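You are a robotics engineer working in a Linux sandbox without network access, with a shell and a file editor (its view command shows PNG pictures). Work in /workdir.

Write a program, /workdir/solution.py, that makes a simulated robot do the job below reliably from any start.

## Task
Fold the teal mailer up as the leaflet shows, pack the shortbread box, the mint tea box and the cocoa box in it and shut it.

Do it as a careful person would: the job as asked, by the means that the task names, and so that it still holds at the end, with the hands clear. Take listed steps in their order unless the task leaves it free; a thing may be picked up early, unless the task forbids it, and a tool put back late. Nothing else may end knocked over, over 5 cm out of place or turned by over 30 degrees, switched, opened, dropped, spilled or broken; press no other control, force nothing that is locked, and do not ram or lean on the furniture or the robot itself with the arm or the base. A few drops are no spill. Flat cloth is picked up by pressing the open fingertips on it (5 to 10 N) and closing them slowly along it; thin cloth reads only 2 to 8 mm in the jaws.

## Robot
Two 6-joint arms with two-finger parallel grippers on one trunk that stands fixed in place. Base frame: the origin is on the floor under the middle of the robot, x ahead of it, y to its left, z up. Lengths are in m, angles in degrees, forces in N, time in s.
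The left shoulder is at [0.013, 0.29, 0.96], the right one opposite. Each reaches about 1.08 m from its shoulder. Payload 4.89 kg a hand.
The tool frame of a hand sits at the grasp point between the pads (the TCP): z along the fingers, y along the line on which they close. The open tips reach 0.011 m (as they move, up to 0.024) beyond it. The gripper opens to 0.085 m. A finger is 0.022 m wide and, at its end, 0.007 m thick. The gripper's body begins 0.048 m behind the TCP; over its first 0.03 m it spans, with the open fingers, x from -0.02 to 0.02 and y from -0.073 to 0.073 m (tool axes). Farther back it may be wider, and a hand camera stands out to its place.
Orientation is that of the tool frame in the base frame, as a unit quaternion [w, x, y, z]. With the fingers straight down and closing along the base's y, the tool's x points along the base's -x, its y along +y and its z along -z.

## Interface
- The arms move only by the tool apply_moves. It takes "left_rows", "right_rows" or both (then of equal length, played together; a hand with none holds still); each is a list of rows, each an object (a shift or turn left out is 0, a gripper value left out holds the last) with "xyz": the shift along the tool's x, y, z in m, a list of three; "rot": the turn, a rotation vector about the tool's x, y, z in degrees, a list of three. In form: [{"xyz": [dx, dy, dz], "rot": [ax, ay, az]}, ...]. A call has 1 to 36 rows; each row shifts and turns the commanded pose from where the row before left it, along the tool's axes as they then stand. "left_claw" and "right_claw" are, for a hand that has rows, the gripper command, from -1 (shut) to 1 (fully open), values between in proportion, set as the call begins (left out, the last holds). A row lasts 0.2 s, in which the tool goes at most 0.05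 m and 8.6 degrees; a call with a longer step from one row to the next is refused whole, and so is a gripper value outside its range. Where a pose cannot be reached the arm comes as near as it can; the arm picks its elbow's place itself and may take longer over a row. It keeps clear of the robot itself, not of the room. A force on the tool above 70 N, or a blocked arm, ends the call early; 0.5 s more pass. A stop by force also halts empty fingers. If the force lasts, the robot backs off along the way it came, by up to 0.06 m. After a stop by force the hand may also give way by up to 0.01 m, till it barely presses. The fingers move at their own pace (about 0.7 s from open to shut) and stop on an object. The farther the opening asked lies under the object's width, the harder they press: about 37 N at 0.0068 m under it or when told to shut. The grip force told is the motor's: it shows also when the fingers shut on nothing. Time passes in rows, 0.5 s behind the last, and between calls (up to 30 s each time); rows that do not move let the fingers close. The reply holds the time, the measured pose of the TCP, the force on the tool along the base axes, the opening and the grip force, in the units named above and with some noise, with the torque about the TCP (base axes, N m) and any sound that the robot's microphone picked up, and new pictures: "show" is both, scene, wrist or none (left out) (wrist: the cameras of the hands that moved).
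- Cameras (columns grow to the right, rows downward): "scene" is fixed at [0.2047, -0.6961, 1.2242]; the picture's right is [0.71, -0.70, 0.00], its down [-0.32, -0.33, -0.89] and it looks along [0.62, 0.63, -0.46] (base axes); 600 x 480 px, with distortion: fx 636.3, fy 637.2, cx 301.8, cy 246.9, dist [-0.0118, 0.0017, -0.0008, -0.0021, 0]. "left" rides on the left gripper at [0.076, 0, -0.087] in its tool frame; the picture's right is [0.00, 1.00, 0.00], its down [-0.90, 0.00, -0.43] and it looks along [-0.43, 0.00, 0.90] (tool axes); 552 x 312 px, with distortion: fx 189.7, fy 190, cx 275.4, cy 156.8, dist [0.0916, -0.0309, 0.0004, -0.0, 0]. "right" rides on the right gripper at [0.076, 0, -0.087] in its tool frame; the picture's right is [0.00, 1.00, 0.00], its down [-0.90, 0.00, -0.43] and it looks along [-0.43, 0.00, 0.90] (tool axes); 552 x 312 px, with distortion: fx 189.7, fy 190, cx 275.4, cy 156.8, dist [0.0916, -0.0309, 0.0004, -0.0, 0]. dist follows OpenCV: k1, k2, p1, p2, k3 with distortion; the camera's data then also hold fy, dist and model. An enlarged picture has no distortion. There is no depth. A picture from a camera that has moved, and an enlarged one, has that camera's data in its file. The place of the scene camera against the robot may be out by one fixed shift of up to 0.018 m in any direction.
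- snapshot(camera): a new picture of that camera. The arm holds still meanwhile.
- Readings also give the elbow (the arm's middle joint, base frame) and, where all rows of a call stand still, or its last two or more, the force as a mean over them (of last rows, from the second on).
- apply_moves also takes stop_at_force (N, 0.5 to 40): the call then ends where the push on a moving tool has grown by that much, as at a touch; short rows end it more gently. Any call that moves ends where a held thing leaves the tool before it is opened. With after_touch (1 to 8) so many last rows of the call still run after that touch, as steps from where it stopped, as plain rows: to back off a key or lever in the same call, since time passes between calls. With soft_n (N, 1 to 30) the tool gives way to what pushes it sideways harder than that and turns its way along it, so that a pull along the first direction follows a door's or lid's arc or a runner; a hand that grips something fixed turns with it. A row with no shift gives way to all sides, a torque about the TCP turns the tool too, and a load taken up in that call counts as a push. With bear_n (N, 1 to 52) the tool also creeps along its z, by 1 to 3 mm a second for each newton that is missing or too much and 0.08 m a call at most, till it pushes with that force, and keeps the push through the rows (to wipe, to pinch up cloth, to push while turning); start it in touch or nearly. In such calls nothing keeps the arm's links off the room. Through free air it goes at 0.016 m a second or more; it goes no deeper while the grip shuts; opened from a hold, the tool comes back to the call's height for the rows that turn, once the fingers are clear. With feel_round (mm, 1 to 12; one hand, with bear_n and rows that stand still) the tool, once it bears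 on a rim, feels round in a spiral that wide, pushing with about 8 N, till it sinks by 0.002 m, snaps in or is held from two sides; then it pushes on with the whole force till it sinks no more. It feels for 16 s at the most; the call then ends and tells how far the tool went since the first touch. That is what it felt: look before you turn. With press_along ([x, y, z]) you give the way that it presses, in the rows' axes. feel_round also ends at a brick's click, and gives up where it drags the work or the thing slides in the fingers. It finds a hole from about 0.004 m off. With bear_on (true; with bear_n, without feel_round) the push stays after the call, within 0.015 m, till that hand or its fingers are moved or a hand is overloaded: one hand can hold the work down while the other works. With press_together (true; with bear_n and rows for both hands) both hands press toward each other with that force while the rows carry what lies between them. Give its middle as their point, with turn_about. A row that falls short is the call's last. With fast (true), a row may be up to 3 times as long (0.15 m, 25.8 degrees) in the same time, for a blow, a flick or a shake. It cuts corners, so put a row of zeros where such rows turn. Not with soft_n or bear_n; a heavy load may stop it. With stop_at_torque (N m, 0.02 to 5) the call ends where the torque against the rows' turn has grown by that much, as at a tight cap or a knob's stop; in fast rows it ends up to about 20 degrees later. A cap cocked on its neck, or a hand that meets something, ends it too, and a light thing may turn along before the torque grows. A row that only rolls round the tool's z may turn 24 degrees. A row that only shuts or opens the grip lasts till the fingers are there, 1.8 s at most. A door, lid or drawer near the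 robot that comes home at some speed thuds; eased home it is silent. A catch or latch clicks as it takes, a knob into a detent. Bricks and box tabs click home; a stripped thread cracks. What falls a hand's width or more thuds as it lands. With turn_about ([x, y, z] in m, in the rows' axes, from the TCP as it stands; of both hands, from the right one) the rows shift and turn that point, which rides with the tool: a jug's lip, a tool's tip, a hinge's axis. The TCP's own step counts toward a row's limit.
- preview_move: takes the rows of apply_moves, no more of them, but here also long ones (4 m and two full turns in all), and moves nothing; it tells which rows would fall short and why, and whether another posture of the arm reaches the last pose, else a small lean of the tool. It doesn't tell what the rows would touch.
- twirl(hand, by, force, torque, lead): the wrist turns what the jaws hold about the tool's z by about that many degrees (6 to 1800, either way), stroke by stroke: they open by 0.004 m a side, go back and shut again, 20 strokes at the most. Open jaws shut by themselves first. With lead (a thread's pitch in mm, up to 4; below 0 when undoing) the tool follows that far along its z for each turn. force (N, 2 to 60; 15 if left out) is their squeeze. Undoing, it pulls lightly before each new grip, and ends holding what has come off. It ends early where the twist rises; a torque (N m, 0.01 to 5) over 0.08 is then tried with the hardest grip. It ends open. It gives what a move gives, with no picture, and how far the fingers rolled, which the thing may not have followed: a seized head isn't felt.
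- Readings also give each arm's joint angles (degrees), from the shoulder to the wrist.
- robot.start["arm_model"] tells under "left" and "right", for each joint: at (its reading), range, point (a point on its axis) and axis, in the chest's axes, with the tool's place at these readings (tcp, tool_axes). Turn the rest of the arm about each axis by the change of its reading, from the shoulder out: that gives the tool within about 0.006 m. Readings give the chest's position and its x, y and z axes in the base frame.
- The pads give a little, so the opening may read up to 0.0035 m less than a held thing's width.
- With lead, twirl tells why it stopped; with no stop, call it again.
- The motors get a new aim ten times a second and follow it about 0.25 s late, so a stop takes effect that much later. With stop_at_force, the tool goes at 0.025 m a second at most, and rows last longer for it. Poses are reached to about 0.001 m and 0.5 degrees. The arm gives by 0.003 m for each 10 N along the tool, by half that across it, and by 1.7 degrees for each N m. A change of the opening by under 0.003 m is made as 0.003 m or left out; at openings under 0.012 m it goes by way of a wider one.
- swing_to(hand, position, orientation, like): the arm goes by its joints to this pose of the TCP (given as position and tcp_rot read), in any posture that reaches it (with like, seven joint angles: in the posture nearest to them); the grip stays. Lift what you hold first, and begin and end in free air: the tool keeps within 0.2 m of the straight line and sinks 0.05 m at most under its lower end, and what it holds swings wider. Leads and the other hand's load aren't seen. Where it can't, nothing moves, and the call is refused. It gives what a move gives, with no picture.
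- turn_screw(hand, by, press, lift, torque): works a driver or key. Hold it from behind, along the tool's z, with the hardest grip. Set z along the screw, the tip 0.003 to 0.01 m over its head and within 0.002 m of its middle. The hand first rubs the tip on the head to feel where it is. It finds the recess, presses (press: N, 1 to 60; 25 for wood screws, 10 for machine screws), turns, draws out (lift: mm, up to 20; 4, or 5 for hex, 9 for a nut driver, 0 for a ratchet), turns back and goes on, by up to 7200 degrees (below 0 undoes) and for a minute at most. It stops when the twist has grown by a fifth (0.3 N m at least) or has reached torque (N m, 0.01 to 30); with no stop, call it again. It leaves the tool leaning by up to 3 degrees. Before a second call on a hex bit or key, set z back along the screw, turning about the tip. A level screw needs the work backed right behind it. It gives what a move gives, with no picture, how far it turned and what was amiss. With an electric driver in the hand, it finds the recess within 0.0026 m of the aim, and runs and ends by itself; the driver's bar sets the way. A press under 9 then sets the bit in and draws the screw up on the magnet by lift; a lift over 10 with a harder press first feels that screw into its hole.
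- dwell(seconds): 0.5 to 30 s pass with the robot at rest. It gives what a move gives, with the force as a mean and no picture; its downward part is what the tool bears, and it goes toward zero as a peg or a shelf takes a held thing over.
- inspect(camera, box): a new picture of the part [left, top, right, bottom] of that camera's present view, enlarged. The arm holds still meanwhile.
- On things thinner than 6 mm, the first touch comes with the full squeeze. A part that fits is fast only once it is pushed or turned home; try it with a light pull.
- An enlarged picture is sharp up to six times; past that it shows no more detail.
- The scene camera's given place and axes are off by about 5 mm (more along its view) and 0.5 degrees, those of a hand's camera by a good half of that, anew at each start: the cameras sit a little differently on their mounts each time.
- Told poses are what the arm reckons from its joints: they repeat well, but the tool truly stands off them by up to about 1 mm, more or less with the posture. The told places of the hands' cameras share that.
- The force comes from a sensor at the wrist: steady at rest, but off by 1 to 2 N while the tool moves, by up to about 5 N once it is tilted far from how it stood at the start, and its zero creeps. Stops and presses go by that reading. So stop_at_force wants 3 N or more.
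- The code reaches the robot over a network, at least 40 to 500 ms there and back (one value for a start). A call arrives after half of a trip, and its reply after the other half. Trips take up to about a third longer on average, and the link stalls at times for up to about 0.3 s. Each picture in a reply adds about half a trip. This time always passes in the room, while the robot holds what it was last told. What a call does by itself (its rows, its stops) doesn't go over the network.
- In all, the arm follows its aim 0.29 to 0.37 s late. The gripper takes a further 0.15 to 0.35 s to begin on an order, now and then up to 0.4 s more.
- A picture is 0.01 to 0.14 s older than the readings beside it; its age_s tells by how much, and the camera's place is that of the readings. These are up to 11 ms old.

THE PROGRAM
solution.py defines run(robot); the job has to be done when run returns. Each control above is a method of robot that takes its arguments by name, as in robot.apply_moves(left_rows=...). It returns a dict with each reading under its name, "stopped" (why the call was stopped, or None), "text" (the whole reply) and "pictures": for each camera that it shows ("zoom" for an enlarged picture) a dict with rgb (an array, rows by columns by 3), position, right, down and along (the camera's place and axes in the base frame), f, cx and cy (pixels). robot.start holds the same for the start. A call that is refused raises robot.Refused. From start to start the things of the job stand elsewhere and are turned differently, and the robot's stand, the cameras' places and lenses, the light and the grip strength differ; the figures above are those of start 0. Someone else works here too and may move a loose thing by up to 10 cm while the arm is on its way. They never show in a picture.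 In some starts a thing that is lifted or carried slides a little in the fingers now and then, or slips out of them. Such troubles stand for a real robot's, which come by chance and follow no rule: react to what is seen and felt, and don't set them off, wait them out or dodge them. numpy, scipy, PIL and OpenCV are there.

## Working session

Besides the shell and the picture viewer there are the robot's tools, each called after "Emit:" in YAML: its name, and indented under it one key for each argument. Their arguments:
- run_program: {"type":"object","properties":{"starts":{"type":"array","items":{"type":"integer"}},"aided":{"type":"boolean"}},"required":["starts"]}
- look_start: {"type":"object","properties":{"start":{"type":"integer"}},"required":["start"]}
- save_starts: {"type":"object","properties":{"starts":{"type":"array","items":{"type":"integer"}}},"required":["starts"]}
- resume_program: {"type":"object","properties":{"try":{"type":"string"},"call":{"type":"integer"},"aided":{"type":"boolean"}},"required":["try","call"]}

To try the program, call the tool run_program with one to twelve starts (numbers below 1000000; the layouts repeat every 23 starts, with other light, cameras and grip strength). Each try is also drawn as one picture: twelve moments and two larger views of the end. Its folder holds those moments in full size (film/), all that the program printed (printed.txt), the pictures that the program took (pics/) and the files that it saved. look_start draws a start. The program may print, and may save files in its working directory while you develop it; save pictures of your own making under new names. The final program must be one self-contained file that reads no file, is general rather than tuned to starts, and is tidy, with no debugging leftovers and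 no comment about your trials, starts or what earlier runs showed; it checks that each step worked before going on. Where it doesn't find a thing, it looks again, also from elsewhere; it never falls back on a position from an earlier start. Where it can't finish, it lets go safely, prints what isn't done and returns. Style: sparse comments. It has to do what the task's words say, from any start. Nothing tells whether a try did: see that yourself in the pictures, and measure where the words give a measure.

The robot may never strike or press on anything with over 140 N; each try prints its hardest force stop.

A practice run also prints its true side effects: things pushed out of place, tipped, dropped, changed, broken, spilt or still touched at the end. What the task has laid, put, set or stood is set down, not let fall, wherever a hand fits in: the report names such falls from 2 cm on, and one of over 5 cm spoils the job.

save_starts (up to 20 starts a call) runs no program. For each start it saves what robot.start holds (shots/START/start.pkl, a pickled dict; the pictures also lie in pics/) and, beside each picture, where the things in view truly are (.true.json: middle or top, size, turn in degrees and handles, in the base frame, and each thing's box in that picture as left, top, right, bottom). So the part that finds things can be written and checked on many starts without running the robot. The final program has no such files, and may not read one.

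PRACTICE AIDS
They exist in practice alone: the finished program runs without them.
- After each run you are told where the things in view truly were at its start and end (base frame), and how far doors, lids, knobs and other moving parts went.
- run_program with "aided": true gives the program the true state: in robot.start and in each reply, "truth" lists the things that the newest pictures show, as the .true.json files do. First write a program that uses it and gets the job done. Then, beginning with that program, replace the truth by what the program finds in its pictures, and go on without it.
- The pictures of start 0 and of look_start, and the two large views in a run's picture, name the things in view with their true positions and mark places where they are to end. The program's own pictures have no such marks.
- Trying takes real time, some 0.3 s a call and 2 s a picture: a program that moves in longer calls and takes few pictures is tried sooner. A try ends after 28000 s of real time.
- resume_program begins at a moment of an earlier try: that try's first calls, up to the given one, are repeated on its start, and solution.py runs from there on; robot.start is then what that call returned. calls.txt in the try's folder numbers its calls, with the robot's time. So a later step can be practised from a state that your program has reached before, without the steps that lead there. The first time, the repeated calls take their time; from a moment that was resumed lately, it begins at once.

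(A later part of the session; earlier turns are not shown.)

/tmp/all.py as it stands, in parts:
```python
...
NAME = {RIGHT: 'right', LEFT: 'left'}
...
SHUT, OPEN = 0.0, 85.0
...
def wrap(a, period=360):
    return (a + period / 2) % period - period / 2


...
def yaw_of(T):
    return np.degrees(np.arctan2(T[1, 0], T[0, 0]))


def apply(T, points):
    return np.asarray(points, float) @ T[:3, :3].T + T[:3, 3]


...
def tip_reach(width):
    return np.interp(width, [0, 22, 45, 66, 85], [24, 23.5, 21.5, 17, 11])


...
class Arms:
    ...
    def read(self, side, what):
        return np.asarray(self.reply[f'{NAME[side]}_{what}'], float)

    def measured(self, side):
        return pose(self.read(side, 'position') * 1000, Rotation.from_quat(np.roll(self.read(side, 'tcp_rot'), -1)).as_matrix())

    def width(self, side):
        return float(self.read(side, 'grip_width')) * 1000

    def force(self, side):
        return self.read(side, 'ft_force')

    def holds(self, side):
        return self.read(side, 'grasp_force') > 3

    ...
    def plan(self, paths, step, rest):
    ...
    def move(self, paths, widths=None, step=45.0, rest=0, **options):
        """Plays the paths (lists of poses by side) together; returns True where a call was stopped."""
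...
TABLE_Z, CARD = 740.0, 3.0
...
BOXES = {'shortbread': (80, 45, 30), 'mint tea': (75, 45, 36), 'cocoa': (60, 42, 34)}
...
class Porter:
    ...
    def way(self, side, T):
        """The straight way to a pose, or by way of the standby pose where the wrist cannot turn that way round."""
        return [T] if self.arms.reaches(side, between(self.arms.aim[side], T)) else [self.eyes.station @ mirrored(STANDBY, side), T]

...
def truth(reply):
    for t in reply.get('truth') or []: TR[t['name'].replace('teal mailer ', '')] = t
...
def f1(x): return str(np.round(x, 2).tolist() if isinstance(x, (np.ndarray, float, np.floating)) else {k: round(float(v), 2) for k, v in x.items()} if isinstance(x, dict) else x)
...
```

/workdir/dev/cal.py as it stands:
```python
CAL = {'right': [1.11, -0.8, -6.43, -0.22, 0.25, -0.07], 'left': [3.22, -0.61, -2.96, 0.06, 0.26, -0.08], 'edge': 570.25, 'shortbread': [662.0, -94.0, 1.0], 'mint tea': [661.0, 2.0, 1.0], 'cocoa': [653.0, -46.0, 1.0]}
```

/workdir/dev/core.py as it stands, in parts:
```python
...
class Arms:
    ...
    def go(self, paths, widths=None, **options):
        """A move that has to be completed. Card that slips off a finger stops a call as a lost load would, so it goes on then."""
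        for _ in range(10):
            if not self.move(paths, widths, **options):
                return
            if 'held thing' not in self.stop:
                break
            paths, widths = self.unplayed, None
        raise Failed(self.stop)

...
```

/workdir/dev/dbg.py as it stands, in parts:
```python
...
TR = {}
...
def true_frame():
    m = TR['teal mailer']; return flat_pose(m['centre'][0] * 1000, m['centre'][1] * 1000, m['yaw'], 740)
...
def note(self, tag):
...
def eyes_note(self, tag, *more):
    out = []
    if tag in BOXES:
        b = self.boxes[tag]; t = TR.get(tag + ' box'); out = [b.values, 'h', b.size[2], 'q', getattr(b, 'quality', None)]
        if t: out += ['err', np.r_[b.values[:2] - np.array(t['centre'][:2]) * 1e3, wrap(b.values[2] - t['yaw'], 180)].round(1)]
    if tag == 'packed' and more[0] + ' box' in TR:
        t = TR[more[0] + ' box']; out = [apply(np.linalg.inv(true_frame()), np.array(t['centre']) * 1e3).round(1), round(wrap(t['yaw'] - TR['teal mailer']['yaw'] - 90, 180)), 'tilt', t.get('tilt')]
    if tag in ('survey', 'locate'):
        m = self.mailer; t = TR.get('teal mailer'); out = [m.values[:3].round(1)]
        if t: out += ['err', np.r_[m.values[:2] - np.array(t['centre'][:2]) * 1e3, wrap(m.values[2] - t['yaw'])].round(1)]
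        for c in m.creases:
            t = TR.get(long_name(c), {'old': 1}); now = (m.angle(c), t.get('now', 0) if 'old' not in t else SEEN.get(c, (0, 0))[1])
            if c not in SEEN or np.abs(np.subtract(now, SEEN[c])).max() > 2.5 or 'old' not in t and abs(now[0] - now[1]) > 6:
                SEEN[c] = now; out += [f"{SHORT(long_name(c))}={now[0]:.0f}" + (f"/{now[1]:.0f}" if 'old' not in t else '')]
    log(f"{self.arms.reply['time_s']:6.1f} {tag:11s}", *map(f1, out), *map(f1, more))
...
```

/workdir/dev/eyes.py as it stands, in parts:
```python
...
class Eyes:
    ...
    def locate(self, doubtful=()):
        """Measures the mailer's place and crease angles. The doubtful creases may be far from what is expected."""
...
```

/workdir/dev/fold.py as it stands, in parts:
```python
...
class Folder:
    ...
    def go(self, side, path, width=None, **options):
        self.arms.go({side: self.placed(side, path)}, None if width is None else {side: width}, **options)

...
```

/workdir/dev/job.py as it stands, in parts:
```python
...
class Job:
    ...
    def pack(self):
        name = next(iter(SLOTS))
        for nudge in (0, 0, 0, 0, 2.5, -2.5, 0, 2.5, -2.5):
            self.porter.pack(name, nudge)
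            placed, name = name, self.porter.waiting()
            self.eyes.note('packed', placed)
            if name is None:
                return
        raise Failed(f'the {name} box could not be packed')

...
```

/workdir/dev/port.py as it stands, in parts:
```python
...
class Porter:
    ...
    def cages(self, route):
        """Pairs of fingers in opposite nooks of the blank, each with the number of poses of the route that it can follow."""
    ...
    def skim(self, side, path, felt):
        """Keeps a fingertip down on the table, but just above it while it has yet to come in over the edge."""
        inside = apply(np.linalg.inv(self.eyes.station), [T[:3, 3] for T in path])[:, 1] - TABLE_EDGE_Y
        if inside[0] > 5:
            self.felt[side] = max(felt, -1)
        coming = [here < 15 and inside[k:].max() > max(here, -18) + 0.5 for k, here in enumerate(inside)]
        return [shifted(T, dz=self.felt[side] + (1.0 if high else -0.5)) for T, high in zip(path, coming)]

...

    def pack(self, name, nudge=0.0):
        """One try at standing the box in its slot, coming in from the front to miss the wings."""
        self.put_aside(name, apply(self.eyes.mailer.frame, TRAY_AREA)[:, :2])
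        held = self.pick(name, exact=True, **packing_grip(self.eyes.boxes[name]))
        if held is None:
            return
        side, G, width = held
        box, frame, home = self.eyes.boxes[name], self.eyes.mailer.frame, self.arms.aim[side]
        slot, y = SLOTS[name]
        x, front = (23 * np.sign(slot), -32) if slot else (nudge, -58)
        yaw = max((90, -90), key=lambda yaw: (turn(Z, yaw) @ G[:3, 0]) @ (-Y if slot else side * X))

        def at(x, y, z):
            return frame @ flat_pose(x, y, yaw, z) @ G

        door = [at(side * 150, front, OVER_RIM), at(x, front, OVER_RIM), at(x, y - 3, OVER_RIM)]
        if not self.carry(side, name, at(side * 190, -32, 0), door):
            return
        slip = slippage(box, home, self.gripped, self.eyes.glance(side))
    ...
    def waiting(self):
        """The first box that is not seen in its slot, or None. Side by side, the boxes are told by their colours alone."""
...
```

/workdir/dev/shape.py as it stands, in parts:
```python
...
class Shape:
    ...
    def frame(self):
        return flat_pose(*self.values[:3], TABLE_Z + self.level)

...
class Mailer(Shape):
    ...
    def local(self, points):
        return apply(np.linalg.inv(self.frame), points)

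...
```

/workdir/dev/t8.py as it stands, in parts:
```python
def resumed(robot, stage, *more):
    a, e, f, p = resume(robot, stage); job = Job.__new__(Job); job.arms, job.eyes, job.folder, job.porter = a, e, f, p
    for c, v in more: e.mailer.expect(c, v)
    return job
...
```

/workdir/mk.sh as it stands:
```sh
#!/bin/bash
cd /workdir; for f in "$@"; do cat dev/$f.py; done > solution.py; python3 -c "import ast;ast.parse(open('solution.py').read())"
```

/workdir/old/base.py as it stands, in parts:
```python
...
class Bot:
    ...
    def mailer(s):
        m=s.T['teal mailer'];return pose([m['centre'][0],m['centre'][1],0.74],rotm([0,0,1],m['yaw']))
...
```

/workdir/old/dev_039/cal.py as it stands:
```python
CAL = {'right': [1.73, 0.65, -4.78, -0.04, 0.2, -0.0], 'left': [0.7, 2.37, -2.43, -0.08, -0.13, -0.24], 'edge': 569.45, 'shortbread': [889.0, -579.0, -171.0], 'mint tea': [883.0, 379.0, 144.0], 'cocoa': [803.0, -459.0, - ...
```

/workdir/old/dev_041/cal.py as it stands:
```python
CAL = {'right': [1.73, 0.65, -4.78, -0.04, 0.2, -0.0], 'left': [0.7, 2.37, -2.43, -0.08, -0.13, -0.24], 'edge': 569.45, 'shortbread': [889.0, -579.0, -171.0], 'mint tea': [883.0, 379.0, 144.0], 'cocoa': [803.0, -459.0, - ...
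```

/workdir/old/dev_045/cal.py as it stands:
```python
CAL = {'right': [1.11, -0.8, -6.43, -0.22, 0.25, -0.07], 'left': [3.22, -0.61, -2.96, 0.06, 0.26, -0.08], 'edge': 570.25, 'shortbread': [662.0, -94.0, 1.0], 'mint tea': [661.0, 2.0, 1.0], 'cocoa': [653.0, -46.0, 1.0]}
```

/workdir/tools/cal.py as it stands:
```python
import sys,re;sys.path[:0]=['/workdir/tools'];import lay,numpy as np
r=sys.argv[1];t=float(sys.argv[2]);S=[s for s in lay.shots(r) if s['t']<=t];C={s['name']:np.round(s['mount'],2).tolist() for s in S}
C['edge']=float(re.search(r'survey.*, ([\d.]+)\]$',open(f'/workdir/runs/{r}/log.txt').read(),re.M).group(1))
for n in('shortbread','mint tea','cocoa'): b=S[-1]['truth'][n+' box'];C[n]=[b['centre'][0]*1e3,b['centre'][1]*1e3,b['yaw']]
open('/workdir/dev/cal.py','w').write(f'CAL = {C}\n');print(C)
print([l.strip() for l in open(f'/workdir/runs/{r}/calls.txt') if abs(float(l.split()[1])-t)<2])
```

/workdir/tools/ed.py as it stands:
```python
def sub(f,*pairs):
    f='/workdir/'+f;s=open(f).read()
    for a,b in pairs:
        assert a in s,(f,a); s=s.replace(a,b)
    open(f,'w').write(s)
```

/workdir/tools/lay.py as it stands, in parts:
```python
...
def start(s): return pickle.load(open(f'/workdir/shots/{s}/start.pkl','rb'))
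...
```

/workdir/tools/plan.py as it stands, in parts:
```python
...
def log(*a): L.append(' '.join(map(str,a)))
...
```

```bash
cd /workdir && cat > /tmp/e.py <<'EOF'
exec(open('tools/ed.py').read())
sub('dev/port.py',
("    def pack(self, name, nudge=0.0):", "    def pack(self, name):"),
("        x, front = (23 * np.sign(slot), -32) if slot else (nudge, -58)\n",
 "        neighbours = self.eyes.mailer.local([other.frame[:3, 3] for other in self.eyes.boxes.values() if other is not box])\n        x, front = (23 * np.sign(slot), -32) if slot else (neighbours[:, 0].mean(), -58)\n"))
sub('dev/job.py',
("for nudge in (0, 0, 0, 0, 2.5, -2.5, 0, 2.5, -2.5):", "for _ in range(10):"),
("self.porter.pack(name, nudge)", "self.porter.pack(name)"),
("""            placed, name = name, self.porter.waiting()
            self.eyes.note('packed', placed)
""", """            name = self.porter.waiting()
"""))
sub('dev/dbg.py',
("""    if tag == 'packed' and more[0] + ' box' in TR:
        t = TR[more[0] + ' box']; out = [apply(np.linalg.inv(true_frame()), np.array(t['centre']) * 1e3).round(1), round(wrap(t['yaw'] - TR['teal mailer']['yaw'] - 90, 180)), 'tilt', t.get('tilt')]
""", """    if tag == 'shown':
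        for n in BOXES:
            t = TR.get(n + ' box'); p = apply(np.linalg.inv(true_frame()), np.array(t['centre']) * 1e3).round().astype(int) if t else [999]
            if abs(p[0]) < 260: out += [n[0] + ('?' if 'old' in t else ''), p, f"y{round(wrap(t['yaw'] - TR['teal mailer']['yaw'] - 90, 180))}", f"t{t.get('tilt')}"]
"""))
EOF
python3 /tmp/e.py; cat > dev/drop.py <<'EOF'

DROP = {'name': None, 'done': set()}
_pack, _move = Porter.pack, Arms.move
def pack_drop(self, name):
    rng = np.random.default_rng([int(abs(self.arms.robot.start['right_position'][0]) * 1e5), len(name), SEED])
    DROP.update(name=None if name in DROP['done'] else name, porter=self, where=rng.uniform(-70, 130)); DROP['done'].add(name); _pack(self, name)
def move_drop(self, paths, widths=None, step=45.0, rest=0, **o):
    name = DROP['name']
    if name and len(paths) == 1:
        side = next(iter(paths)); m = DROP['porter'].eyes.mailer
        if self.holds(side) and self.width(side) > 30:
            track = self.plan(paths, step, 0)[side]
            for k, T in enumerate(track[1:], 1):
                x, y, z = m.local(T[:3, 3]); w = DROP['where']; z -= tip_reach(self.width(side)) + (19 if name == 'cocoa' else 9)
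                if abs(x) < 140 and (w > 0 and abs(x) + abs(y) - (8 if name == 'cocoa' else 24) < w + 10 and z > 70 or w <= 0 and abs(x) < 30 and z < 80 + w):
                    _move(self, {side: track[1:k + 1]}, None, step); w = self.width(side); DROP['name'] = None
                    _move(self, {side: [self.aim[side]]}, {side: w + 6}, rest=3); log('DROPPED', name, round(x), round(y), round(z))
                    self.stop = 'held thing'; return True
    return _move(self, paths, widths, step, rest, **o)
Porter.pack, Arms.move, SEED = pack_drop, move_drop, 0
EOF
python3 tools/plan.py core shape see eyes port fold shut job dbg t7 'starts=[0]'; ./mk.sh core shape see eyes port fold shut job dbg t7 drop
```

```text
The mailer is folded, packed and shut.
0 c m cage26/25 s m c gap 55 y 501 robot 706 t 1.7
```

Emit:
run_program:
  starts: [4,8,9,11,14,15]
  aided: true

```text
start 4: the program ran to its end; ended at 267 s after 127 calls; force stops 0; side effects: none; picture: runs/046_start4/film.png
truly, at the start (base frame, m): teal mailer middle [0.864, -0.104, 0.741], turned 127.0 degrees; shortbread box middle [0.666, -0.47, 0.755], turned 80.0 degrees; teal mailer inside top [0.861, -0.107, 0.743], turned 127.0 degrees; mint tea box middle [0.907, 0.116, 0.758], turned -88.0 degrees; cocoa box middle [0.867, -0.406, 0.757], turned 103.0 degrees; teal mailer right inner wall middle [0.751, 0.046, 0.742], turned to 0.0 degrees (shut 90.0, open 0.0); teal mailer right wall top middle [0.77, 0.02, 0.742], turned to 0.0 degrees (shut 90.0, open 0.0); teal mailer right outer wall middle [0.79, -0.006, 0.742], turned to 0.0 degrees (shut 90.0, open 0.0); teal mailer right back ear middle [0.725, -0.064, 0.741], turned to 0.0 degrees (shut 90.0, open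 0.0); teal mailer right lid wing middle [0.661, -0.128, 0.742], turned to 0.0 degrees (shut 90.0, open 0.0); teal mailer right front ear middle [0.864, 0.041, 0.741], turned to -0.0 degrees (shut 90.0, open 0.0); teal mailer back wall middle [0.794, -0.158, 0.741], turned to -0.0 degrees (shut 90.0, open 0.0); teal mailer tuck flap middle [0.658, -0.26, 0.741], turned to 0.0 degrees (shut 90.0, open 0.0); teal mailer lid middle [0.724, -0.21, 0.741], turned to -0.0 degrees (shut 90.0, open 0.0); teal mailer front wall middle [0.935, -0.051, 0.741], turned to 0.0 degrees (shut 90.0, open 0.0); teal mailer left lid wing middle [0.786, -0.293, 0.741], turned to 0.0 degrees (shut 90.0, open 0.0)
truly, at the end (base frame, m): teal mailer middle [0.692, 0.001, 0.742], turned 156.0 degrees; shortbread box middle [0.666, -0.47, 0.755], turned 80.0 degrees; teal mailer inside top [0.691, -0.003, 0.743], turned 156.0 degrees; mint tea box middle [0.882, 0.381, 0.758], turned -88.0 degrees; cocoa box middle [0.864, -0.46, 0.757], turned 103.0 degrees; teal mailer right inner wall middle [0.52, 0.076, 0.742], turned to 0.0 degrees (shut 90.0, open 0.0); teal mailer right wall top middle [0.549, 0.063, 0.741], turned to 0.0 degrees (shut 90.0, open 0.0); teal mailer right lid wing middle [0.527, -0.12, 0.742], turned to 0.0 degrees (shut 90.0, open 0.0); teal mailer right outer wall middle [0.579, 0.05, 0.742], turned to -0.0 degrees (shut 90.0, open 0.0); teal mailer tuck flap middle [0.589, -0.236, 0.742], turned to 0.0 degrees (shut 90.0, open 0.0); teal mailer right front ear middle [0.621, 0.127, 0.742], turned to 0.0 degrees (shut 90.0, open 0.0); teal mailer lid middle [0.622, -0.16, 0.742], turned to 0.0 degrees (shut 90.0, open 0.0); teal mailer right back ear middle [0.551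, -0.033, 0.742], turned to 0.0 degrees (shut 90.0, open 0.0); teal mailer back wall middle [0.657, -0.08, 0.742], turned to -0.0 degrees (shut 90.0, open 0.0); teal mailer left lid wing middle [0.717, -0.202, 0.742], turned to 0.0 degrees (shut 90.0, open 0.0); teal mailer front wall middle [0.727, 0.082, 0.742], turned to 0.0 degrees (shut 90.0, open 0.0)
truly, parts that move: teal mailer right inner wall turns from 90 (shut) to 0 (open) degrees: 0 at the start, 0 to 0 on the way, 0 at the end; teal mailer right wall top turns from 90 (shut) to 0 (open) degrees: 0 at the start, 0 to 0 on the way, 0 at the end; teal mailer right outer wall turns from 90 (shut) to 0 (open) degrees: 0 at the start, 0 to 0 on the way, -0 at the end; teal mailer right back ear turns from 90 (shut) to 0 (open) degrees: 0 at the start, 0 to 0 on the way, 0 at the end; teal mailer right lid wing turns from 90 (shut) to 0 (open) degrees: 0 at the start, 0 to 0 on the way, 0 at the end; teal mailer right front ear turns from 90 (shut) to 0 (open) degrees: -0 at the start, -0 to -0 on the way, 0 at the end; teal mailer back wall turns from 90 (shut) to 0 (open) degrees: -0 at the start, -0 to -0 on the way, -0 at the end; teal mailer tuck flap turns from 90 (shut) to 0 (open) degrees: 0 at the start, 0 to 0 on the way, 0 at the end
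Stopped: the flat mailer could not be brought to the table's edge. Not done: bring the flat mailer to the table's edge; raise the back and front walls; fold the ears in; roll the side walls over; fold the flaps of the lid; pack the three boxes; shut the lid

start 8: the program ran to its end; ended at 828 s after 377 calls; force stops 0; side effects: post biscuits was dropped, not set down; post tea was dropped, not set down; shortbread box was let fall 7 cm into its place; mint tea box was let fall 5 cm into its place; picture: runs/046_start8/film.png
truly, at the start (base frame, m): teal mailer middle [0.766, -0.25, 0.741], turned -62.0 degrees; shortbread box middle [0.749, -0.477, 0.755], turned 170.0 degrees; teal mailer inside top [0.769, -0.248, 0.743], turned -62.0 degrees; mint tea box middle [0.839, 0.257, 0.758], turned -38.0 degrees; cocoa box middle [0.983, -0.348, 0.757], turned 75.0 degrees; teal mailer right front ear middle [0.744, -0.393, 0.741], turned to -0.0 degrees (shut 90.0, open 0.0); teal mailer front wall middle [0.688, -0.292, 0.741], turned to 0.0 degrees (shut 90.0, open 0.0); teal mailer left inner wall middle [0.676, -0.084, 0.741], turned to 0.0 degrees (shut 90.0, open 0.0); teal mailer left wall top middle [0.692, -0.113, 0.741], turned to 0.0 degrees (shut 90.0, open 0.0); teal mailer left front ear middle [0.634, -0.189, 0.741], turned to -0.0 degrees (shut 90.0, open 0.0); teal mailer right outer wall middle [0.824, -0.358, 0.741], turned to -0.0 degrees (shut 90.0, open 0.0); teal mailer right wall top middle [0.839, -0.387, 0.741], turned to 0.0 degrees (shut 90.0, open 0.0); teal mailer right inner wall middle [0.855, -0.416, 0.741], turned to 0.0 degrees (shut 90.0, open 0.0); teal mailer left outer wall middle [0.707, -0.142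, 0.741], turned to -0.0 degrees (shut 90.0, open 0.0); teal mailer left back ear middle [0.787, -0.106, 0.741], turned to 0.0 degrees (shut 90.0, open 0.0)
truly, at the end (base frame, m): teal mailer middle [0.74, -0.04, 0.741], turned -89.0 degrees; shortbread box middle [0.745, -0.088, 0.758], turned -179.0 degrees; teal mailer inside top [0.744, -0.04, 0.743], turned -89.0 degrees; mint tea box middle [0.721, -0.006, 0.783], turned 1.0 degrees; cocoa box middle [0.935, -0.519, 0.757], turned 75.0 degrees; teal mailer right lid wing middle [0.801, -0.119, 0.863], turned to 96.5 degrees (shut 90.0, open 0.0); teal mailer left lid wing middle [0.799, 0.04, 0.863], turned to 96.5 degrees (shut 90.0, open 0.0); teal mailer right wall top middle [0.742, -0.13, 0.8], turned to 92.7 degrees (shut 90.0, open 0.0); teal mailer left wall top middle [0.739, 0.05, 0.8], turned to 93.6 degrees (shut 90.0, open 0.0); teal mailer tuck flap middle [0.826, -0.039, 0.929], turned to 53.7 degrees (shut 90.0, open 0.0); teal mailer right outer wall middle [0.742, -0.134, 0.771], turned to 89.5 degrees (shut 90.0, open 0.0); teal mailer left outer wall middle [0.739, 0.053, 0.771], turned to 89.5 degrees (shut 90.0, open 0.0); teal mailer right inner wall middle [0.741, -0.126, 0.771], turned to 86.6 degrees (shut 90.0, open 0.0); teal mailer left inner wall middle [0.739, 0.046, 0.771], turned to 85.7 degrees (shut 90.0, open 0.0); teal mailer right back ear middle [0.774, -0.13, 0.77], turned to 89.5 degrees (shut 90.0, open 0.0); teal mailer left back ear middle [0.772, 0.051, 0.77], turned to 89.5 degrees (shut 90.0, open 0.0)
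truly, parts that move: teal mailer right front ear turns from 90 (shut) to 0 (open) degrees: -0 at the start, -73.1 to 169.6 on the way, 89.5 at the end; teal mailer front wall turns from 90 (shut) to 0 (open) degrees: 0 at the start, -1 to 160.1 on the way, 90.4 at the end; teal mailer left inner wall turns from 90 (shut) to 0 (open) degrees: 0 at the start, 0 to 101.5 on the way, 85.7 at the end; teal mailer left wall top turns from 90 (shut) to 0 (open) degrees: 0 at the start, 0 to 111.5 on the way, 93.6 at the end; teal mailer left front ear turns from 90 (shut) to 0 (open) degrees: -0 at the start, -75.1 to 169.6 on the way, 89.5 at the end; teal mailer right outer wall turns from 90 (shut) to 0 (open) degrees: -0 at the start, -0 to 90.5 on the way, 89.5 at the end; teal mailer right wall top turns from 90 (shut) to 0 (open) degrees: 0 at the start, 0 to 115 on the way, 92.7 at the end; teal mailer right inner wall turns from 90 (shut) to 0 (open) degrees: 0 at the start, 0 to 109.3 on the way, 86.6 at the end
Stopped: the mint tea box was not found. Not done: pack the three boxes; shut the lid

start 9: the program ran to its end; ended at 251 s after 137 calls; force stops 0; side effects: none; picture: runs/046_start9/film.png
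truly, at the start (base frame, m): teal mailer middle [0.735, -0.183, 0.741], turned 107.0 degrees; shortbread box middle [0.722, -0.429, 0.755], turned 161.0 degrees; teal mailer inside top [0.732, -0.184, 0.743], turned 107.0 degrees; mint tea box middle [0.846, 0.077, 0.758], turned -36.0 degrees; cocoa box middle [0.951, -0.381, 0.757], turned 152.0 degrees; teal mailer left lid wing middle [0.597, -0.333, 0.741], turned to 0.0 degrees (shut 90.0, open 0.0); teal mailer left back ear middle [0.686, -0.319, 0.741], turned to 0.0 degrees (shut 90.0, open 0.0); teal mailer lid middle [0.568, -0.234, 0.741], turned to -0.0 degrees (shut 90.0, open 0.0); teal mailer tuck flap middle [0.488, -0.258, 0.741], turned to -0.0 degrees (shut 90.0, open 0.0); teal mailer back wall middle [0.651, -0.208, 0.741], turned to -0.0 degrees (shut 90.0, open 0.0); teal mailer left wall top middle [0.781, -0.332, 0.741], turned to 0.0 degrees (shut 90.0, open 0.0); teal mailer left outer wall middle [0.771, -0.3, 0.741], turned to -0.0 degrees (shut 90.0, open 0.0); teal mailer left inner wall middle [0.79, -0.363, 0.741], turned to 0.0 degrees (shut 90.0, open 0.0); teal mailer right inner wall middle [0.681, -0.002, 0.741], turned to 0.0 degrees (shut 90.0, open 0.0); teal mailer right lid wing middle [0.536, -0.135, 0.741], turned to 0.0 degrees (shut 90.0, open 0.0); teal mailer right wall top middle [0.69, -0.033, 0.741], turned to 0.0 degrees (shut 90.0, open 0.0)
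truly, at the end (base frame, m): teal mailer middle [0.697, 0.004, 0.742], turned 155.0 degrees; shortbread box middle [0.685, -0.46, 0.755], turned 162.0 degrees; teal mailer inside top [0.695, 0.0, 0.743], turned 155.0 degrees; mint tea box middle [0.844, 0.38, 0.758], turned -36.0 degrees; cocoa box middle [0.883, -0.46, 0.757], turned 152.0 degrees; teal mailer right inner wall middle [0.527, 0.085, 0.742], turned to 0.1 degrees (shut 90.0, open 0.0); teal mailer right wall top middle [0.556, 0.071, 0.742], turned to -0.0 degrees (shut 90.0, open 0.0); teal mailer right lid wing middle [0.528, -0.111, 0.742], turned to 0.0 degrees (shut 90.0, open 0.0); teal mailer tuck flap middle [0.586, -0.23, 0.742], turned to 0.0 degrees (shut 90.0, open 0.0); teal mailer right outer wall middle [0.586, 0.057, 0.742], turned to -0.0 degrees (shut 90.0, open 0.0); teal mailer lid middle [0.622, -0.155, 0.742], turned to 0.0 degrees (shut 90.0, open 0.0); teal mailer right front ear middle [0.629, 0.133, 0.742], turned to 0.6 degrees (shut 90.0, open 0.0); teal mailer right back ear middle [0.555, -0.025, 0.742], turned to 0.1 degrees (shut 90.0, open 0.0); teal mailer back wall middle [0.659, -0.076, 0.742], turned to -0.0 degrees (shut 90.0, open 0.0); teal mailer left lid wing middle [0.715, -0.2, 0.742], turned to 0.1 degrees (shut 90.0, open 0.0); teal mailer front wall middle [0.735, 0.084, 0.742], turned to 0.0 degrees (shut 90.0, open 0.0)
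truly, parts that move: teal mailer left lid wing turns from 90 (shut) to 0 (open) degrees: 0 at the start, 0 to 0.1 on the way, 0.1 at the end; teal mailer left back ear turns from 90 (shut) to 0 (open) degrees: 0 at the start, 0 to 0 on the way, 0 at the end; teal mailer lid turns from 90 (shut) to 0 (open) degrees: -0 at the start, -0 to -0 on the way, 0 at the end; teal mailer tuck flap turns from 90 (shut) to 0 (open) degrees: -0 at the start, -0 to -0 on the way, 0 at the end; teal mailer back wall turns from 90 (shut) to 0 (open) degrees: -0 at the start, -0 to -0 on the way, -0 at the end; teal mailer left wall top turns from 90 (shut) to 0 (open) degrees: 0 at the start, 0 to 0 on the way, 0 at the end; teal mailer left outer wall turns from 90 (shut) to 0 (open) degrees: -0 at the start, -0 to -0 on the way, 0 at the end; teal mailer left inner wall turns from 90 (shut) to 0 (open) degrees: 0 at the start, 0 to 0 on the way, 0 at the end
Stopped: the flat mailer could not be brought to the table's edge. Not done: bring the flat mailer to the table's edge; raise the back and front walls; fold the ears in; roll the side walls over; fold the flaps of the lid; pack the three boxes; shut the lid

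start 11: the program ran to its end; ended at 853 s after 332 calls; force stops 0; side effects: post biscuits was dropped, not set down; shortbread box was let fall 5 cm into its place; picture: runs/046_start11/film.png
truly, at the start (base frame, m): teal mailer middle [0.775, -0.03, 0.741], turned -140.0 degrees; shortbread box middle [0.801, -0.342, 0.755], turned -152.0 degrees; teal mailer inside top [0.778, -0.033, 0.743], turned -140.0 degrees; mint tea box middle [0.839, 0.232, 0.758], turned -80.0 degrees; cocoa box middle [0.934, -0.412, 0.757], turned -135.0 degrees; teal mailer right inner wall middle [0.632, -0.152, 0.741], turned to 0.0 degrees (shut 90.0, open 0.0); teal mailer right wall top middle [0.656, -0.131, 0.741], turned to 0.0 degrees (shut 90.0, open 0.0); teal mailer right back ear middle [0.743, -0.171, 0.741], turned to 0.0 degrees (shut 90.0, open 0.0); teal mailer right lid wing middle [0.81, -0.232, 0.741], turned to 0.0 degrees (shut 90.0, open 0.0); teal mailer right outer wall middle [0.681, -0.109, 0.741], turned to -0.0 degrees (shut 90.0, open 0.0); teal mailer left front ear middle [0.807, 0.112, 0.741], turned to -0.0 degrees (shut 90.0, open 0.0); teal mailer front wall middle [0.718, 0.037, 0.741], turned to 0.0 degrees (shut 90.0, open 0.0); teal mailer right front ear middle [0.63, -0.038, 0.741], turned to -0.0 degrees (shut 90.0, open 0.0); teal mailer back wall middle [0.833, -0.097, 0.741], turned to -0.0 degrees (shut 90.0, open 0.0); teal mailer left outer wall middle [0.869, 0.05, 0.741], turned to -0.0 degrees (shut 90.0, open 0.0); teal mailer lid middle [0.889, -0.163, 0.741], turned to -0.0 degrees (shut 90.0, open 0.0)
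truly, at the end (base frame, m): teal mailer middle [0.687, -0.035, 0.741], turned -90.0 degrees; shortbread box middle [0.669, -0.073, 0.783], turned -172.0 degrees; teal mailer inside top [0.691, -0.035, 0.743], turned -90.0 degrees; mint tea box middle [0.84, 0.381, 0.758], turned -80.0 degrees; cocoa box middle [0.885, -0.579, 0.757], turned -135.0 degrees; teal mailer left lid wing middle [0.748, 0.045, 0.863], turned to 96.3 degrees (shut 90.0, open 0.0); teal mailer right lid wing middle [0.748, -0.114, 0.863], turned to 96.3 degrees (shut 90.0, open 0.0); teal mailer left wall top middle [0.687, 0.055, 0.8], turned to 94.5 degrees (shut 90.0, open 0.0); teal mailer right wall top middle [0.688, -0.125, 0.8], turned to 94.0 degrees (shut 90.0, open 0.0); teal mailer tuck flap middle [0.774, -0.035, 0.929], turned to 54.2 degrees (shut 90.0, open 0.0); teal mailer left outer wall middle [0.687, 0.059, 0.771], turned to 89.6 degrees (shut 90.0, open 0.0); teal mailer right outer wall middle [0.688, -0.128, 0.771], turned to 89.6 degrees (shut 90.0, open 0.0); teal mailer left inner wall middle [0.687, 0.052, 0.771], turned to 85.3 degrees (shut 90.0, open 0.0); teal mailer right inner wall middle [0.688, -0.122, 0.771], turned to 85.8 degrees (shut 90.0, open 0.0); teal mailer left back ear middle [0.72, 0.055, 0.77], turned to 89.5 degrees (shut 90.0, open 0.0); teal mailer right back ear middle [0.721, -0.125, 0.77], turned to 89.5 degrees (shut 90.0, open 0.0)
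truly, parts that move: teal mailer right inner wall turns from 90 (shut) to 0 (open) degrees: 0 at the start, 0 to 100.6 on the way, 85.8 at the end; teal mailer right wall top turns from 90 (shut) to 0 (open) degrees: 0 at the start, 0 to 114 on the way, 94 at the end; teal mailer right back ear turns from 90 (shut) to 0 (open) degrees: 0 at the start, -68.4 to 166.4 on the way, 89.5 at the end; teal mailer right lid wing turns from 90 (shut) to 0 (open) degrees: 0 at the start, 0 to 162.3 on the way, 96.3 at the end; teal mailer right outer wall turns from 90 (shut) to 0 (open) degrees: -0 at the start, -0.1 to 90.1 on the way, 89.6 at the end; teal mailer left front ear turns from 90 (shut) to 0 (open) degrees: -0 at the start, -74.4 to 170 on the way, 89.5 at the end; teal mailer front wall turns from 90 (shut) to 0 (open) degrees: 0 at the start, -0.9 to 159.8 on the way, 90.4 at the end; teal mailer right front ear turns from 90 (shut) to 0 (open) degrees: -0 at the start, -72.9 to 168.9 on the way, 89.5 at the end
Stopped: the shortbread box is out of reach. Not done: pack the three boxes; shut the lid

start 14: the program ran to its end; ended at 759 s after 347 calls; force stops 0; side effects: none; picture: runs/046_start14/film.png
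truly, at the start (base frame, m): teal mailer middle [0.683, -0.176, 0.741], turned -113.0 degrees; shortbread box middle [0.72, -0.406, 0.755], turned 42.0 degrees; teal mailer inside top [0.687, -0.178, 0.743], turned -113.0 degrees; mint tea box middle [0.96, 0.175, 0.758], turned -144.0 degrees; cocoa box middle [0.86, -0.431, 0.757], turned -46.0 degrees; teal mailer left front ear middle [0.648, -0.035, 0.741], turned to -0.0 degrees (shut 90.0, open 0.0); teal mailer right inner wall middle [0.61, -0.35, 0.741], turned to 0.0 degrees (shut 90.0, open 0.0); teal mailer left inner wall middle [0.757, -0.003, 0.741], turned to 0.0 degrees (shut 90.0, open 0.0); teal mailer left wall top middle [0.744, -0.033, 0.741], turned to 0.0 degrees (shut 90.0, open 0.0); teal mailer left outer wall middle [0.731, -0.063, 0.741], turned to -0.0 degrees (shut 90.0, open 0.0); teal mailer right wall top middle [0.622, -0.32, 0.741], turned to 0.0 degrees (shut 90.0, open 0.0); teal mailer front wall middle [0.602, -0.142, 0.741], turned to 0.0 degrees (shut 90.0, open 0.0); teal mailer right outer wall middle [0.635, -0.29, 0.741], turned to -0.0 degrees (shut 90.0, open 0.0); teal mailer right back ear middle [0.718, -0.317, 0.741], turned to 0.0 degrees (shut 90.0, open 0.0); teal mailer right front ear middle [0.558, -0.249, 0.741], turned to -0.0 degrees (shut 90.0, open 0.0); teal mailer right lid wing middle [0.805, -0.341, 0.741], turned to 0.0 degrees (shut 90.0, open 0.0)
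truly, at the end (base frame, m): teal mailer middle [0.686, -0.043, 0.741], turned -90.0 degrees; shortbread box middle [0.689, -0.091, 0.758], turned -1.0 degrees; teal mailer inside top [0.69, -0.043, 0.743], turned -90.0 degrees; mint tea box middle [0.653, 0.035, 0.819], turned 179.0 degrees; cocoa box middle [0.86, -0.431, 0.757], turned -46.0 degrees; teal mailer right lid wing middle [0.745, -0.123, 0.863], turned to 94.4 degrees (shut 90.0, open 0.0); teal mailer left lid wing middle [0.746, 0.037, 0.863], turned to 95.4 degrees (shut 90.0, open 0.0); teal mailer tuck flap middle [0.772, -0.043, 0.93], turned to 52.7 degrees (shut 90.0, open 0.0); teal mailer right wall top middle [0.686, -0.133, 0.8], turned to 93.7 degrees (shut 90.0, open 0.0); teal mailer left wall top middle [0.686, 0.048, 0.8], turned to 94.6 degrees (shut 90.0, open 0.0); teal mailer lid middle [0.765, -0.043, 0.854], turned to -20.3 degrees (shut 90.0, open 0.0)
truly, parts that move: teal mailer left front ear turns from 90 (shut) to 0 (open) degrees: -0 at the start, -73.7 to 169.7 on the way, 89.5 at the end; teal mailer right inner wall turns from 90 (shut) to 0 (open) degrees: 0 at the start, 0 to 109.3 on the way, 86.3 at the end; teal mailer left inner wall turns from 90 (shut) to 0 (open) degrees: 0 at the start, 0 to 108.4 on the way, 85.2 at the end; teal mailer left wall top turns from 90 (shut) to 0 (open) degrees: 0 at the start, 0 to 115 on the way, 94.6 at the end; teal mailer left outer wall turns from 90 (shut) to 0 (open) degrees: -0 at the start, -0 to 90.5 on the way, 89.6 at the end; teal mailer right wall top turns from 90 (shut) to 0 (open) degrees: 0 at the start, 0 to 114.4 on the way, 93.7 at the end; teal mailer front wall turns from 90 (shut) to 0 (open) degrees: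 0 at the start, -0.9 to 159.6 on the way, 90.5 at the end; teal mailer right outer wall turns from 90 (shut) to 0 (open) degrees: -0 at the start, -0 to 90.4 on the way, 89.6 at the end
Stopped: the mint tea box was not found. Not done: pack the three boxes; shut the lid

start 15: the program ran to its end; ended at 910 s after 426 calls; force stops 0; side effects: post tea was dropped, not set down; mint tea box was let fall 8 cm into its place; picture: runs/046_start15/film.png
truly, at the start (base frame, m): teal mailer middle [0.678, -0.146, 0.741], turned -78.0 degrees; shortbread box middle [0.931, -0.444, 0.755], turned -47.0 degrees; teal mailer inside top [0.682, -0.145, 0.743], turned -78.0 degrees; mint tea box middle [0.925, 0.164, 0.758], turned -79.0 degrees; cocoa box middle [0.924, -0.301, 0.757], turned 23.0 degrees; teal mailer left inner wall middle [0.64, 0.038, 0.741], turned to 0.0 degrees (shut 90.0, open 0.0); teal mailer left wall top middle [0.647, 0.007, 0.741], turned to 0.0 degrees (shut 90.0, open 0.0); teal mailer left outer wall middle [0.653, -0.026, 0.741], turned to -0.0 degrees (shut 90.0, open 0.0); teal mailer right front ear middle [0.616, -0.277, 0.741], turned to -0.0 degrees (shut 90.0, open 0.0); teal mailer left front ear middle [0.569, -0.05, 0.741], turned to -0.0 degrees (shut 90.0, open 0.0); teal mailer left back ear middle [0.74, -0.015, 0.741], turned to 0.0 degrees (shut 90.0, open 0.0); teal mailer right inner wall middle [0.716, -0.33, 0.741], turned to 0.0 degrees (shut 90.0, open 0.0); teal mailer right wall top middle [0.71, -0.299, 0.741], turned to 0.0 degrees (shut 90.0, open 0.0); teal mailer right outer wall middle [0.703, -0.266, 0.741], turned to -0.0 degrees (shut 90.0, open 0.0); teal mailer front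 wall middle [0.592, -0.164, 0.741], turned to 0.0 degrees (shut 90.0, open 0.0); teal mailer left lid wing middle [0.83, -0.009, 0.741], turned to 0.0 degrees (shut 90.0, open 0.0)
truly, at the end (base frame, m): teal mailer middle [0.687, -0.043, 0.741], turned -90.0 degrees; shortbread box middle [0.691, -0.091, 0.758], turned 0.0 degrees; teal mailer inside top [0.691, -0.043, 0.743], turned -90.0 degrees; mint tea box middle [0.69, 0.005, 0.761], turned 0.0 degrees; cocoa box middle [0.632, -0.116, 0.818], turned -179.0 degrees; teal mailer right lid wing middle [0.747, -0.122, 0.863], turned to 95.5 degrees (shut 90.0, open 0.0); teal mailer left lid wing middle [0.746, 0.038, 0.863], turned to 95.0 degrees (shut 90.0, open 0.0); teal mailer tuck flap middle [0.774, -0.042, 0.931], turned to 49.2 degrees (shut 90.0, open 0.0); teal mailer right wall top middle [0.688, -0.133, 0.8], turned to 93.7 degrees (shut 90.0, open 0.0); teal mailer left wall top middle [0.687, 0.047, 0.8], turned to 94.4 degrees (shut 90.0, open 0.0); teal mailer lid middle [0.767, -0.042, 0.854], turned to -19.9 degrees (shut 90.0, open 0.0)
truly, parts that move: teal mailer left inner wall turns from 90 (shut) to 0 (open) degrees: 0 at the start, 0 to 109.4 on the way, 85.3 at the end; teal mailer left wall top turns from 90 (shut) to 0 (open) degrees: 0 at the start, 0 to 114.1 on the way, 94.4 at the end; teal mailer left outer wall turns from 90 (shut) to 0 (open) degrees: -0 at the start, -0 to 90.5 on the way, 89.6 at the end; teal mailer right front ear turns from 90 (shut) to 0 (open) degrees: -0 at the start, -73.1 to 168.2 on the way, 89.5 at the end; teal mailer left front ear turns from 90 (shut) to 0 (open) degrees: -0 at the start, -73.9 to 166.9 on the way, 89.5 at the end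; teal mailer left back ear turns from 90 (shut) to 0 (open) degrees: 0 at the start, -66.7 to 166.9 on the way, 89.5 at the end; teal mailer right inner wall turns from 90 (shut) to 0 (open) degrees: 0 at the start, 0 to 109.3 on the way, 86.3 at the end; teal mailer right wall top turns from 90 (shut) to 0 (open) degrees: 0 at the start, 0 to 114.6 on the way, 93.7 at the end
Stopped: the cocoa box was not found. Not done: pack the three boxes; shut the lid
```

```bash
cd /workdir; for s in 4 9; do echo "== $s"; grep -vE "gripped|carried|set down|cocoa|mint|short" runs/046_start$s/log.txt | sed 's/: the force on the tool changed.*//' | cut -c1-130 | head -22; done; for s in 8 11 14 15; do echo "== $s"; grep -E "DROPPED|shown|fits|blocked" runs/046_start$s/log.txt | cut -c1-150; done
```

```text
== 4
  11.8 survey      [865.1, -105.2, 127.0] err [1.1, -1.2, 0.0] 0.99 [-0.0, 569.03]
  58.5 cage        43.25 67
  66.6 felt        {1: -0.2, -1: -0.2} [-0.8, -0.9, 4.2] [-1.5, 0.7, 5.1]
  76.2 slid        [2.2, -1.2, 2.4] [-3.5, 0.6, 6.2] stopped in row 19 (right hand)
  80.6 locate      [721.7, -12.6, 130.6] err [-0.3, -0.6, -0.4] 0.99
  80.6 cage        28.25 52
  89.7 felt        {1: -0.1, -1: -0.3} [-0.6, -0.9, 4.6] [-0.8, 0.4, 3.7]
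  92.2 slid        [1.8, -0.9, 2.3] [-2.3, -0.1, 1.7] stopped in row 4 (right hand)
  97.8 locate      [718.1, -9.1, 132.3] err [0.1, -1.1, 0.3] 0.98
  97.8 cage        27.25 51
 106.8 felt        {1: -0.1, -1: -0.2} [-0.4, -0.6, 4.1] [-2.1, 0.7, 7.2]
 109.8 slid        [0.8, -0.7, 0.6] [-0.3, -0.3, 0.2] stopped in row 6 (right hand)
 115.4 locate      [711.0, -4.5, 138.9] err [0.0, -0.5, -0.1] 0.97
 115.4 cage        25.25 49
 124.2 felt        {1: -0.1, -1: -0.5} [-0.8, -0.3, 4.6] [-1.6, 0.5, 6.8]
 126.5 slid        [2.9, -1.9, 4.4] [-1.9, -1.1, 2.9] stopped in row 4 (right hand)
 131.8 locate      [709.7, -3.2, 141.0] err [-0.3, -1.2, -0.0] 0.98
 131.8 cage        24.25 49
 140.3 felt        {1: -0.1, -1: -0.1} [-0.7, -0.7, 3.9] [-1.2, 0.7, 5.2]
 142.8 slid        [2.7, -0.8, 3.4] [-2.9, 0.4, 4.1] stopped in row 4 (right hand)
 148.1 locate      [707.4, -1.2, 143.7] err [0.4, -1.2, -0.3] 0.97
 148.1 cage        23.25 48
== 9
   9.7 survey      [735.7, -181.5, 106.9] err [0.7, 1.5, -0.1] 0.98 [-0.0, 569.6]
  66.8 cage        49.25 73
  73.0 felt        {1: -2.8, -1: -0.7} [0.0, 0.3, -0.2] [-1.7, 0.7, 3.6]
  84.8 slid        [1.7, 0.5, 5.5] [0.3, 0.2, 0.1] stopped in row 25 (right hand)
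  88.6 locate      [737.2, -49.2, 128.2] err [0.2, 0.8, 0.2] 0.98
  88.6 cage        32.25 56
  94.8 felt        {1: 0.2, -1: -0.7} [-1.4, -0.3, 5.4] [-0.7, 0.4, 5.3]
  98.6 slid        [1.8, -0.5, 4.6] [-1.9, 0.5, 3.3] stopped in row 7 (right hand)
 102.4 locate      [720.9, -10.3, 130.4] err [-0.1, 0.7, 0.4] 0.99
 102.4 cage        28.25 52
 109.9 felt        {1: 0.1, -1: -0.7} [-1.8, 0.3, 5.6] [-0.9, 0.5, 7.0]
 111.9 slid        [2.5, -1.0, 4.4] [-2.4, 0.0, 3.5] stopped in row 4 (right hand)
 116.9 locate      [719.2, -9.2, 130.8] err [-0.8, 0.8, -0.2] 0.98
 116.9 cage        28.25 52
 124.5 felt        {1: 0.1, -1: -0.5} [-1.6, 0.0, 5.3] [-0.6, 0.3, 4.4]
 126.5 slid        [1.2, -1.3, 4.7] [-0.9, 0.2, 2.9] stopped in row 4 (right hand)
 131.5 locate      [716.1, -7.4, 131.9] err [-0.9, 1.6, -0.1] 0.98
 131.5 cage        27.25 52
 138.8 felt        {1: -0.2, -1: -0.7} [-1.9, -0.1, 6.4] [-0.3, 0.5, 4.5]
 141.7 slid        [0.9, -0.3, 2.3] [0.2, -0.2, 0.3] stopped in row 6 (right hand)
 146.7 locate      [710.5, -2.5, 139.3] err [-0.5, 1.5, 0.3] 0.98
 146.7 cage        25.25 49
== 8
DROPPED shortbread 23 -17 80
 671.1 shown       s [22, -14, 18] y2 t0 [0.24, 0.0, 0.0]
 749.1 shown       s [48, 4, 18] y0 t0 [0.6, 0.0, 0.0]
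 757.9 fits        shortbread 0.94 [48.6, 4.76, 3.0] 0.01
DROPPED mint tea -23 -32 80
 780.7 shown       s [48, 4, 18] y0 t0 m [-34, -18, 43] y0 t49 [0.56, 0.36, 0.0]
 789.3 fits        shortbread 0.94 [48.91, 3.2, 3.0] -0.43
== 11
DROPPED shortbread 41 -32 80
 800.0 shown       s [38, -18, 43] y8 t48 [0.2, 0.0, 0.0]
== 14
DROPPED shortbread 41 -32 80
 654.5 shown       [0.0, 0.0, 0.0]
 699.3 shown       s [48, 3, 18] y-1 t0 [0.64, 0.0, 0.0]
 706.8 fits        shortbread 0.94 [48.88, 3.41, 3.0] -0.99
DROPPED mint tea -77 -32 80
 729.6 shown       s [48, 3, 18] y-1 t0 m [-78, -33, 79] y-1 t2 [0.59, 0.24, 0.0]
 737.5 fits        shortbread 0.94 [49.14, 3.15, 3.0] -1.48
== 15
DROPPED shortbread 23 0 61
 662.1 blocked     57.56 None
 671.0 shown       s [24, 2, 18] y-3 t0 [0.05, 0.0, 0.0]
 742.6 shown       s [48, 4, 18] y0 t0 [0.6, 0.0, 0.0]
 750.1 fits        shortbread 0.95 [48.79, 3.71, 3.0] -0.58
DROPPED mint tea -23 -2 80
 773.8 shown       s [49, 4, 18] y0 t0 m [-27, 2, 21] y4 t0 [0.63, 0.49, 0.0]
 781.4 fits        shortbread 0.92 [49.49, 3.4, 3.0] -1.51
 851.7 shown       s [48, 4, 18] y0 t0 m [-48, 3, 21] y0 t0 [0.59, 0.58, 0.0]
 859.1 fits        shortbread 0.97 [49.33, 3.31, 3.0] -0.5
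 859.1 fits        mint tea 1.0 [-48.19, 2.4, 3.0] -0.16
DROPPED cocoa 75 -58 80
 882.7 shown       s [48, 4, 18] y0 t0 m [-48, 3, 21] y0 t0 c [73, -55, 78] y1 t2 [0.63, 0.58, 0.07]
 890.3 fits        shortbread 0.58 [48.75, 3.88, 3.0] -3.15
 890.3 fits        mint tea 1.0 [-48.41, 3.41, 3.0] -0.21
```

```bash
cd /workdir && python3 tools/cal.py 046_start4 97.8 && cat > dev/t9.py <<'EOF'
def test(robot):
    job = resumed(robot, 0); e, a, p = job.eyes, job.arms, job.porter; a.y_range = (-780, 530); e.locate()
    route = p.route(); count, fingers = max(p.cages(route), key=lambda cage: cage[0]); route = route[:int(count)]
    log(count, {s: (f(0, 0)[:2, 3].round(), yaw_of(f(0, 0))) for s, f in fingers.items()})
    a.go({side: p.way(side, route[0] @ f(9, 80))[-2:] for side, f in fingers.items()}, dict.fromkeys(NAME, SHUT))
    a.go({side: [route[0] @ f(9, 15)] for side, f in fingers.items()})
    a.move({side: [route[0] @ f(9, -2.5)] for side, f in fingers.items()}, step=3, rest=1, stop_at_force=16)
    felt = {side: a.measured(side)[2, 3] - tip_reach(SHUT) - TABLE_Z for side in NAME}; log(f1(felt), a.force(1), a.force(-1))
    paths = {side: p.skim(side, [T @ f(1.3, 0) for T in route], felt[side]) for side, f in fingers.items()}
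    for k in range(14):
        a.move({s: [paths[s][k]] for s in NAME}, show='wrist'); truth(a.reply); D = np.linalg.inv(route[k]) @ true_frame()
        log(k, D[:2, 3].round(), round(yaw_of(D), 1), *[f"| {paths[s][k][:2, 3].round()} z{paths[s][k][2, 3] - 764:.1f} err{(a.measured(s)[:3, 3] - paths[s][k][:3, 3]).round(1)} F{a.force(s).round()}" for s in NAME], a.stop)
EOF
./mk.sh core shape see eyes port fold shut job dbg cal t8 t9
```

```text
{'right': [0.62, 1.83, -1.97, -0.12, 0.2, 0.03], 'left': [3.55, -0.2, 0.99, -0.07, 0.26, -0.03], 'edge': 569.03, 'shortbread': [666.0, -470.0, 80.0], 'mint tea': [882.0, 381.0, -88.0], 'cocoa': [864.0, -460.0, 103.0]}
['43 97.8 s apply_moves', '44 98.2 s snapshot', '45 98.7 s snapshot']
```

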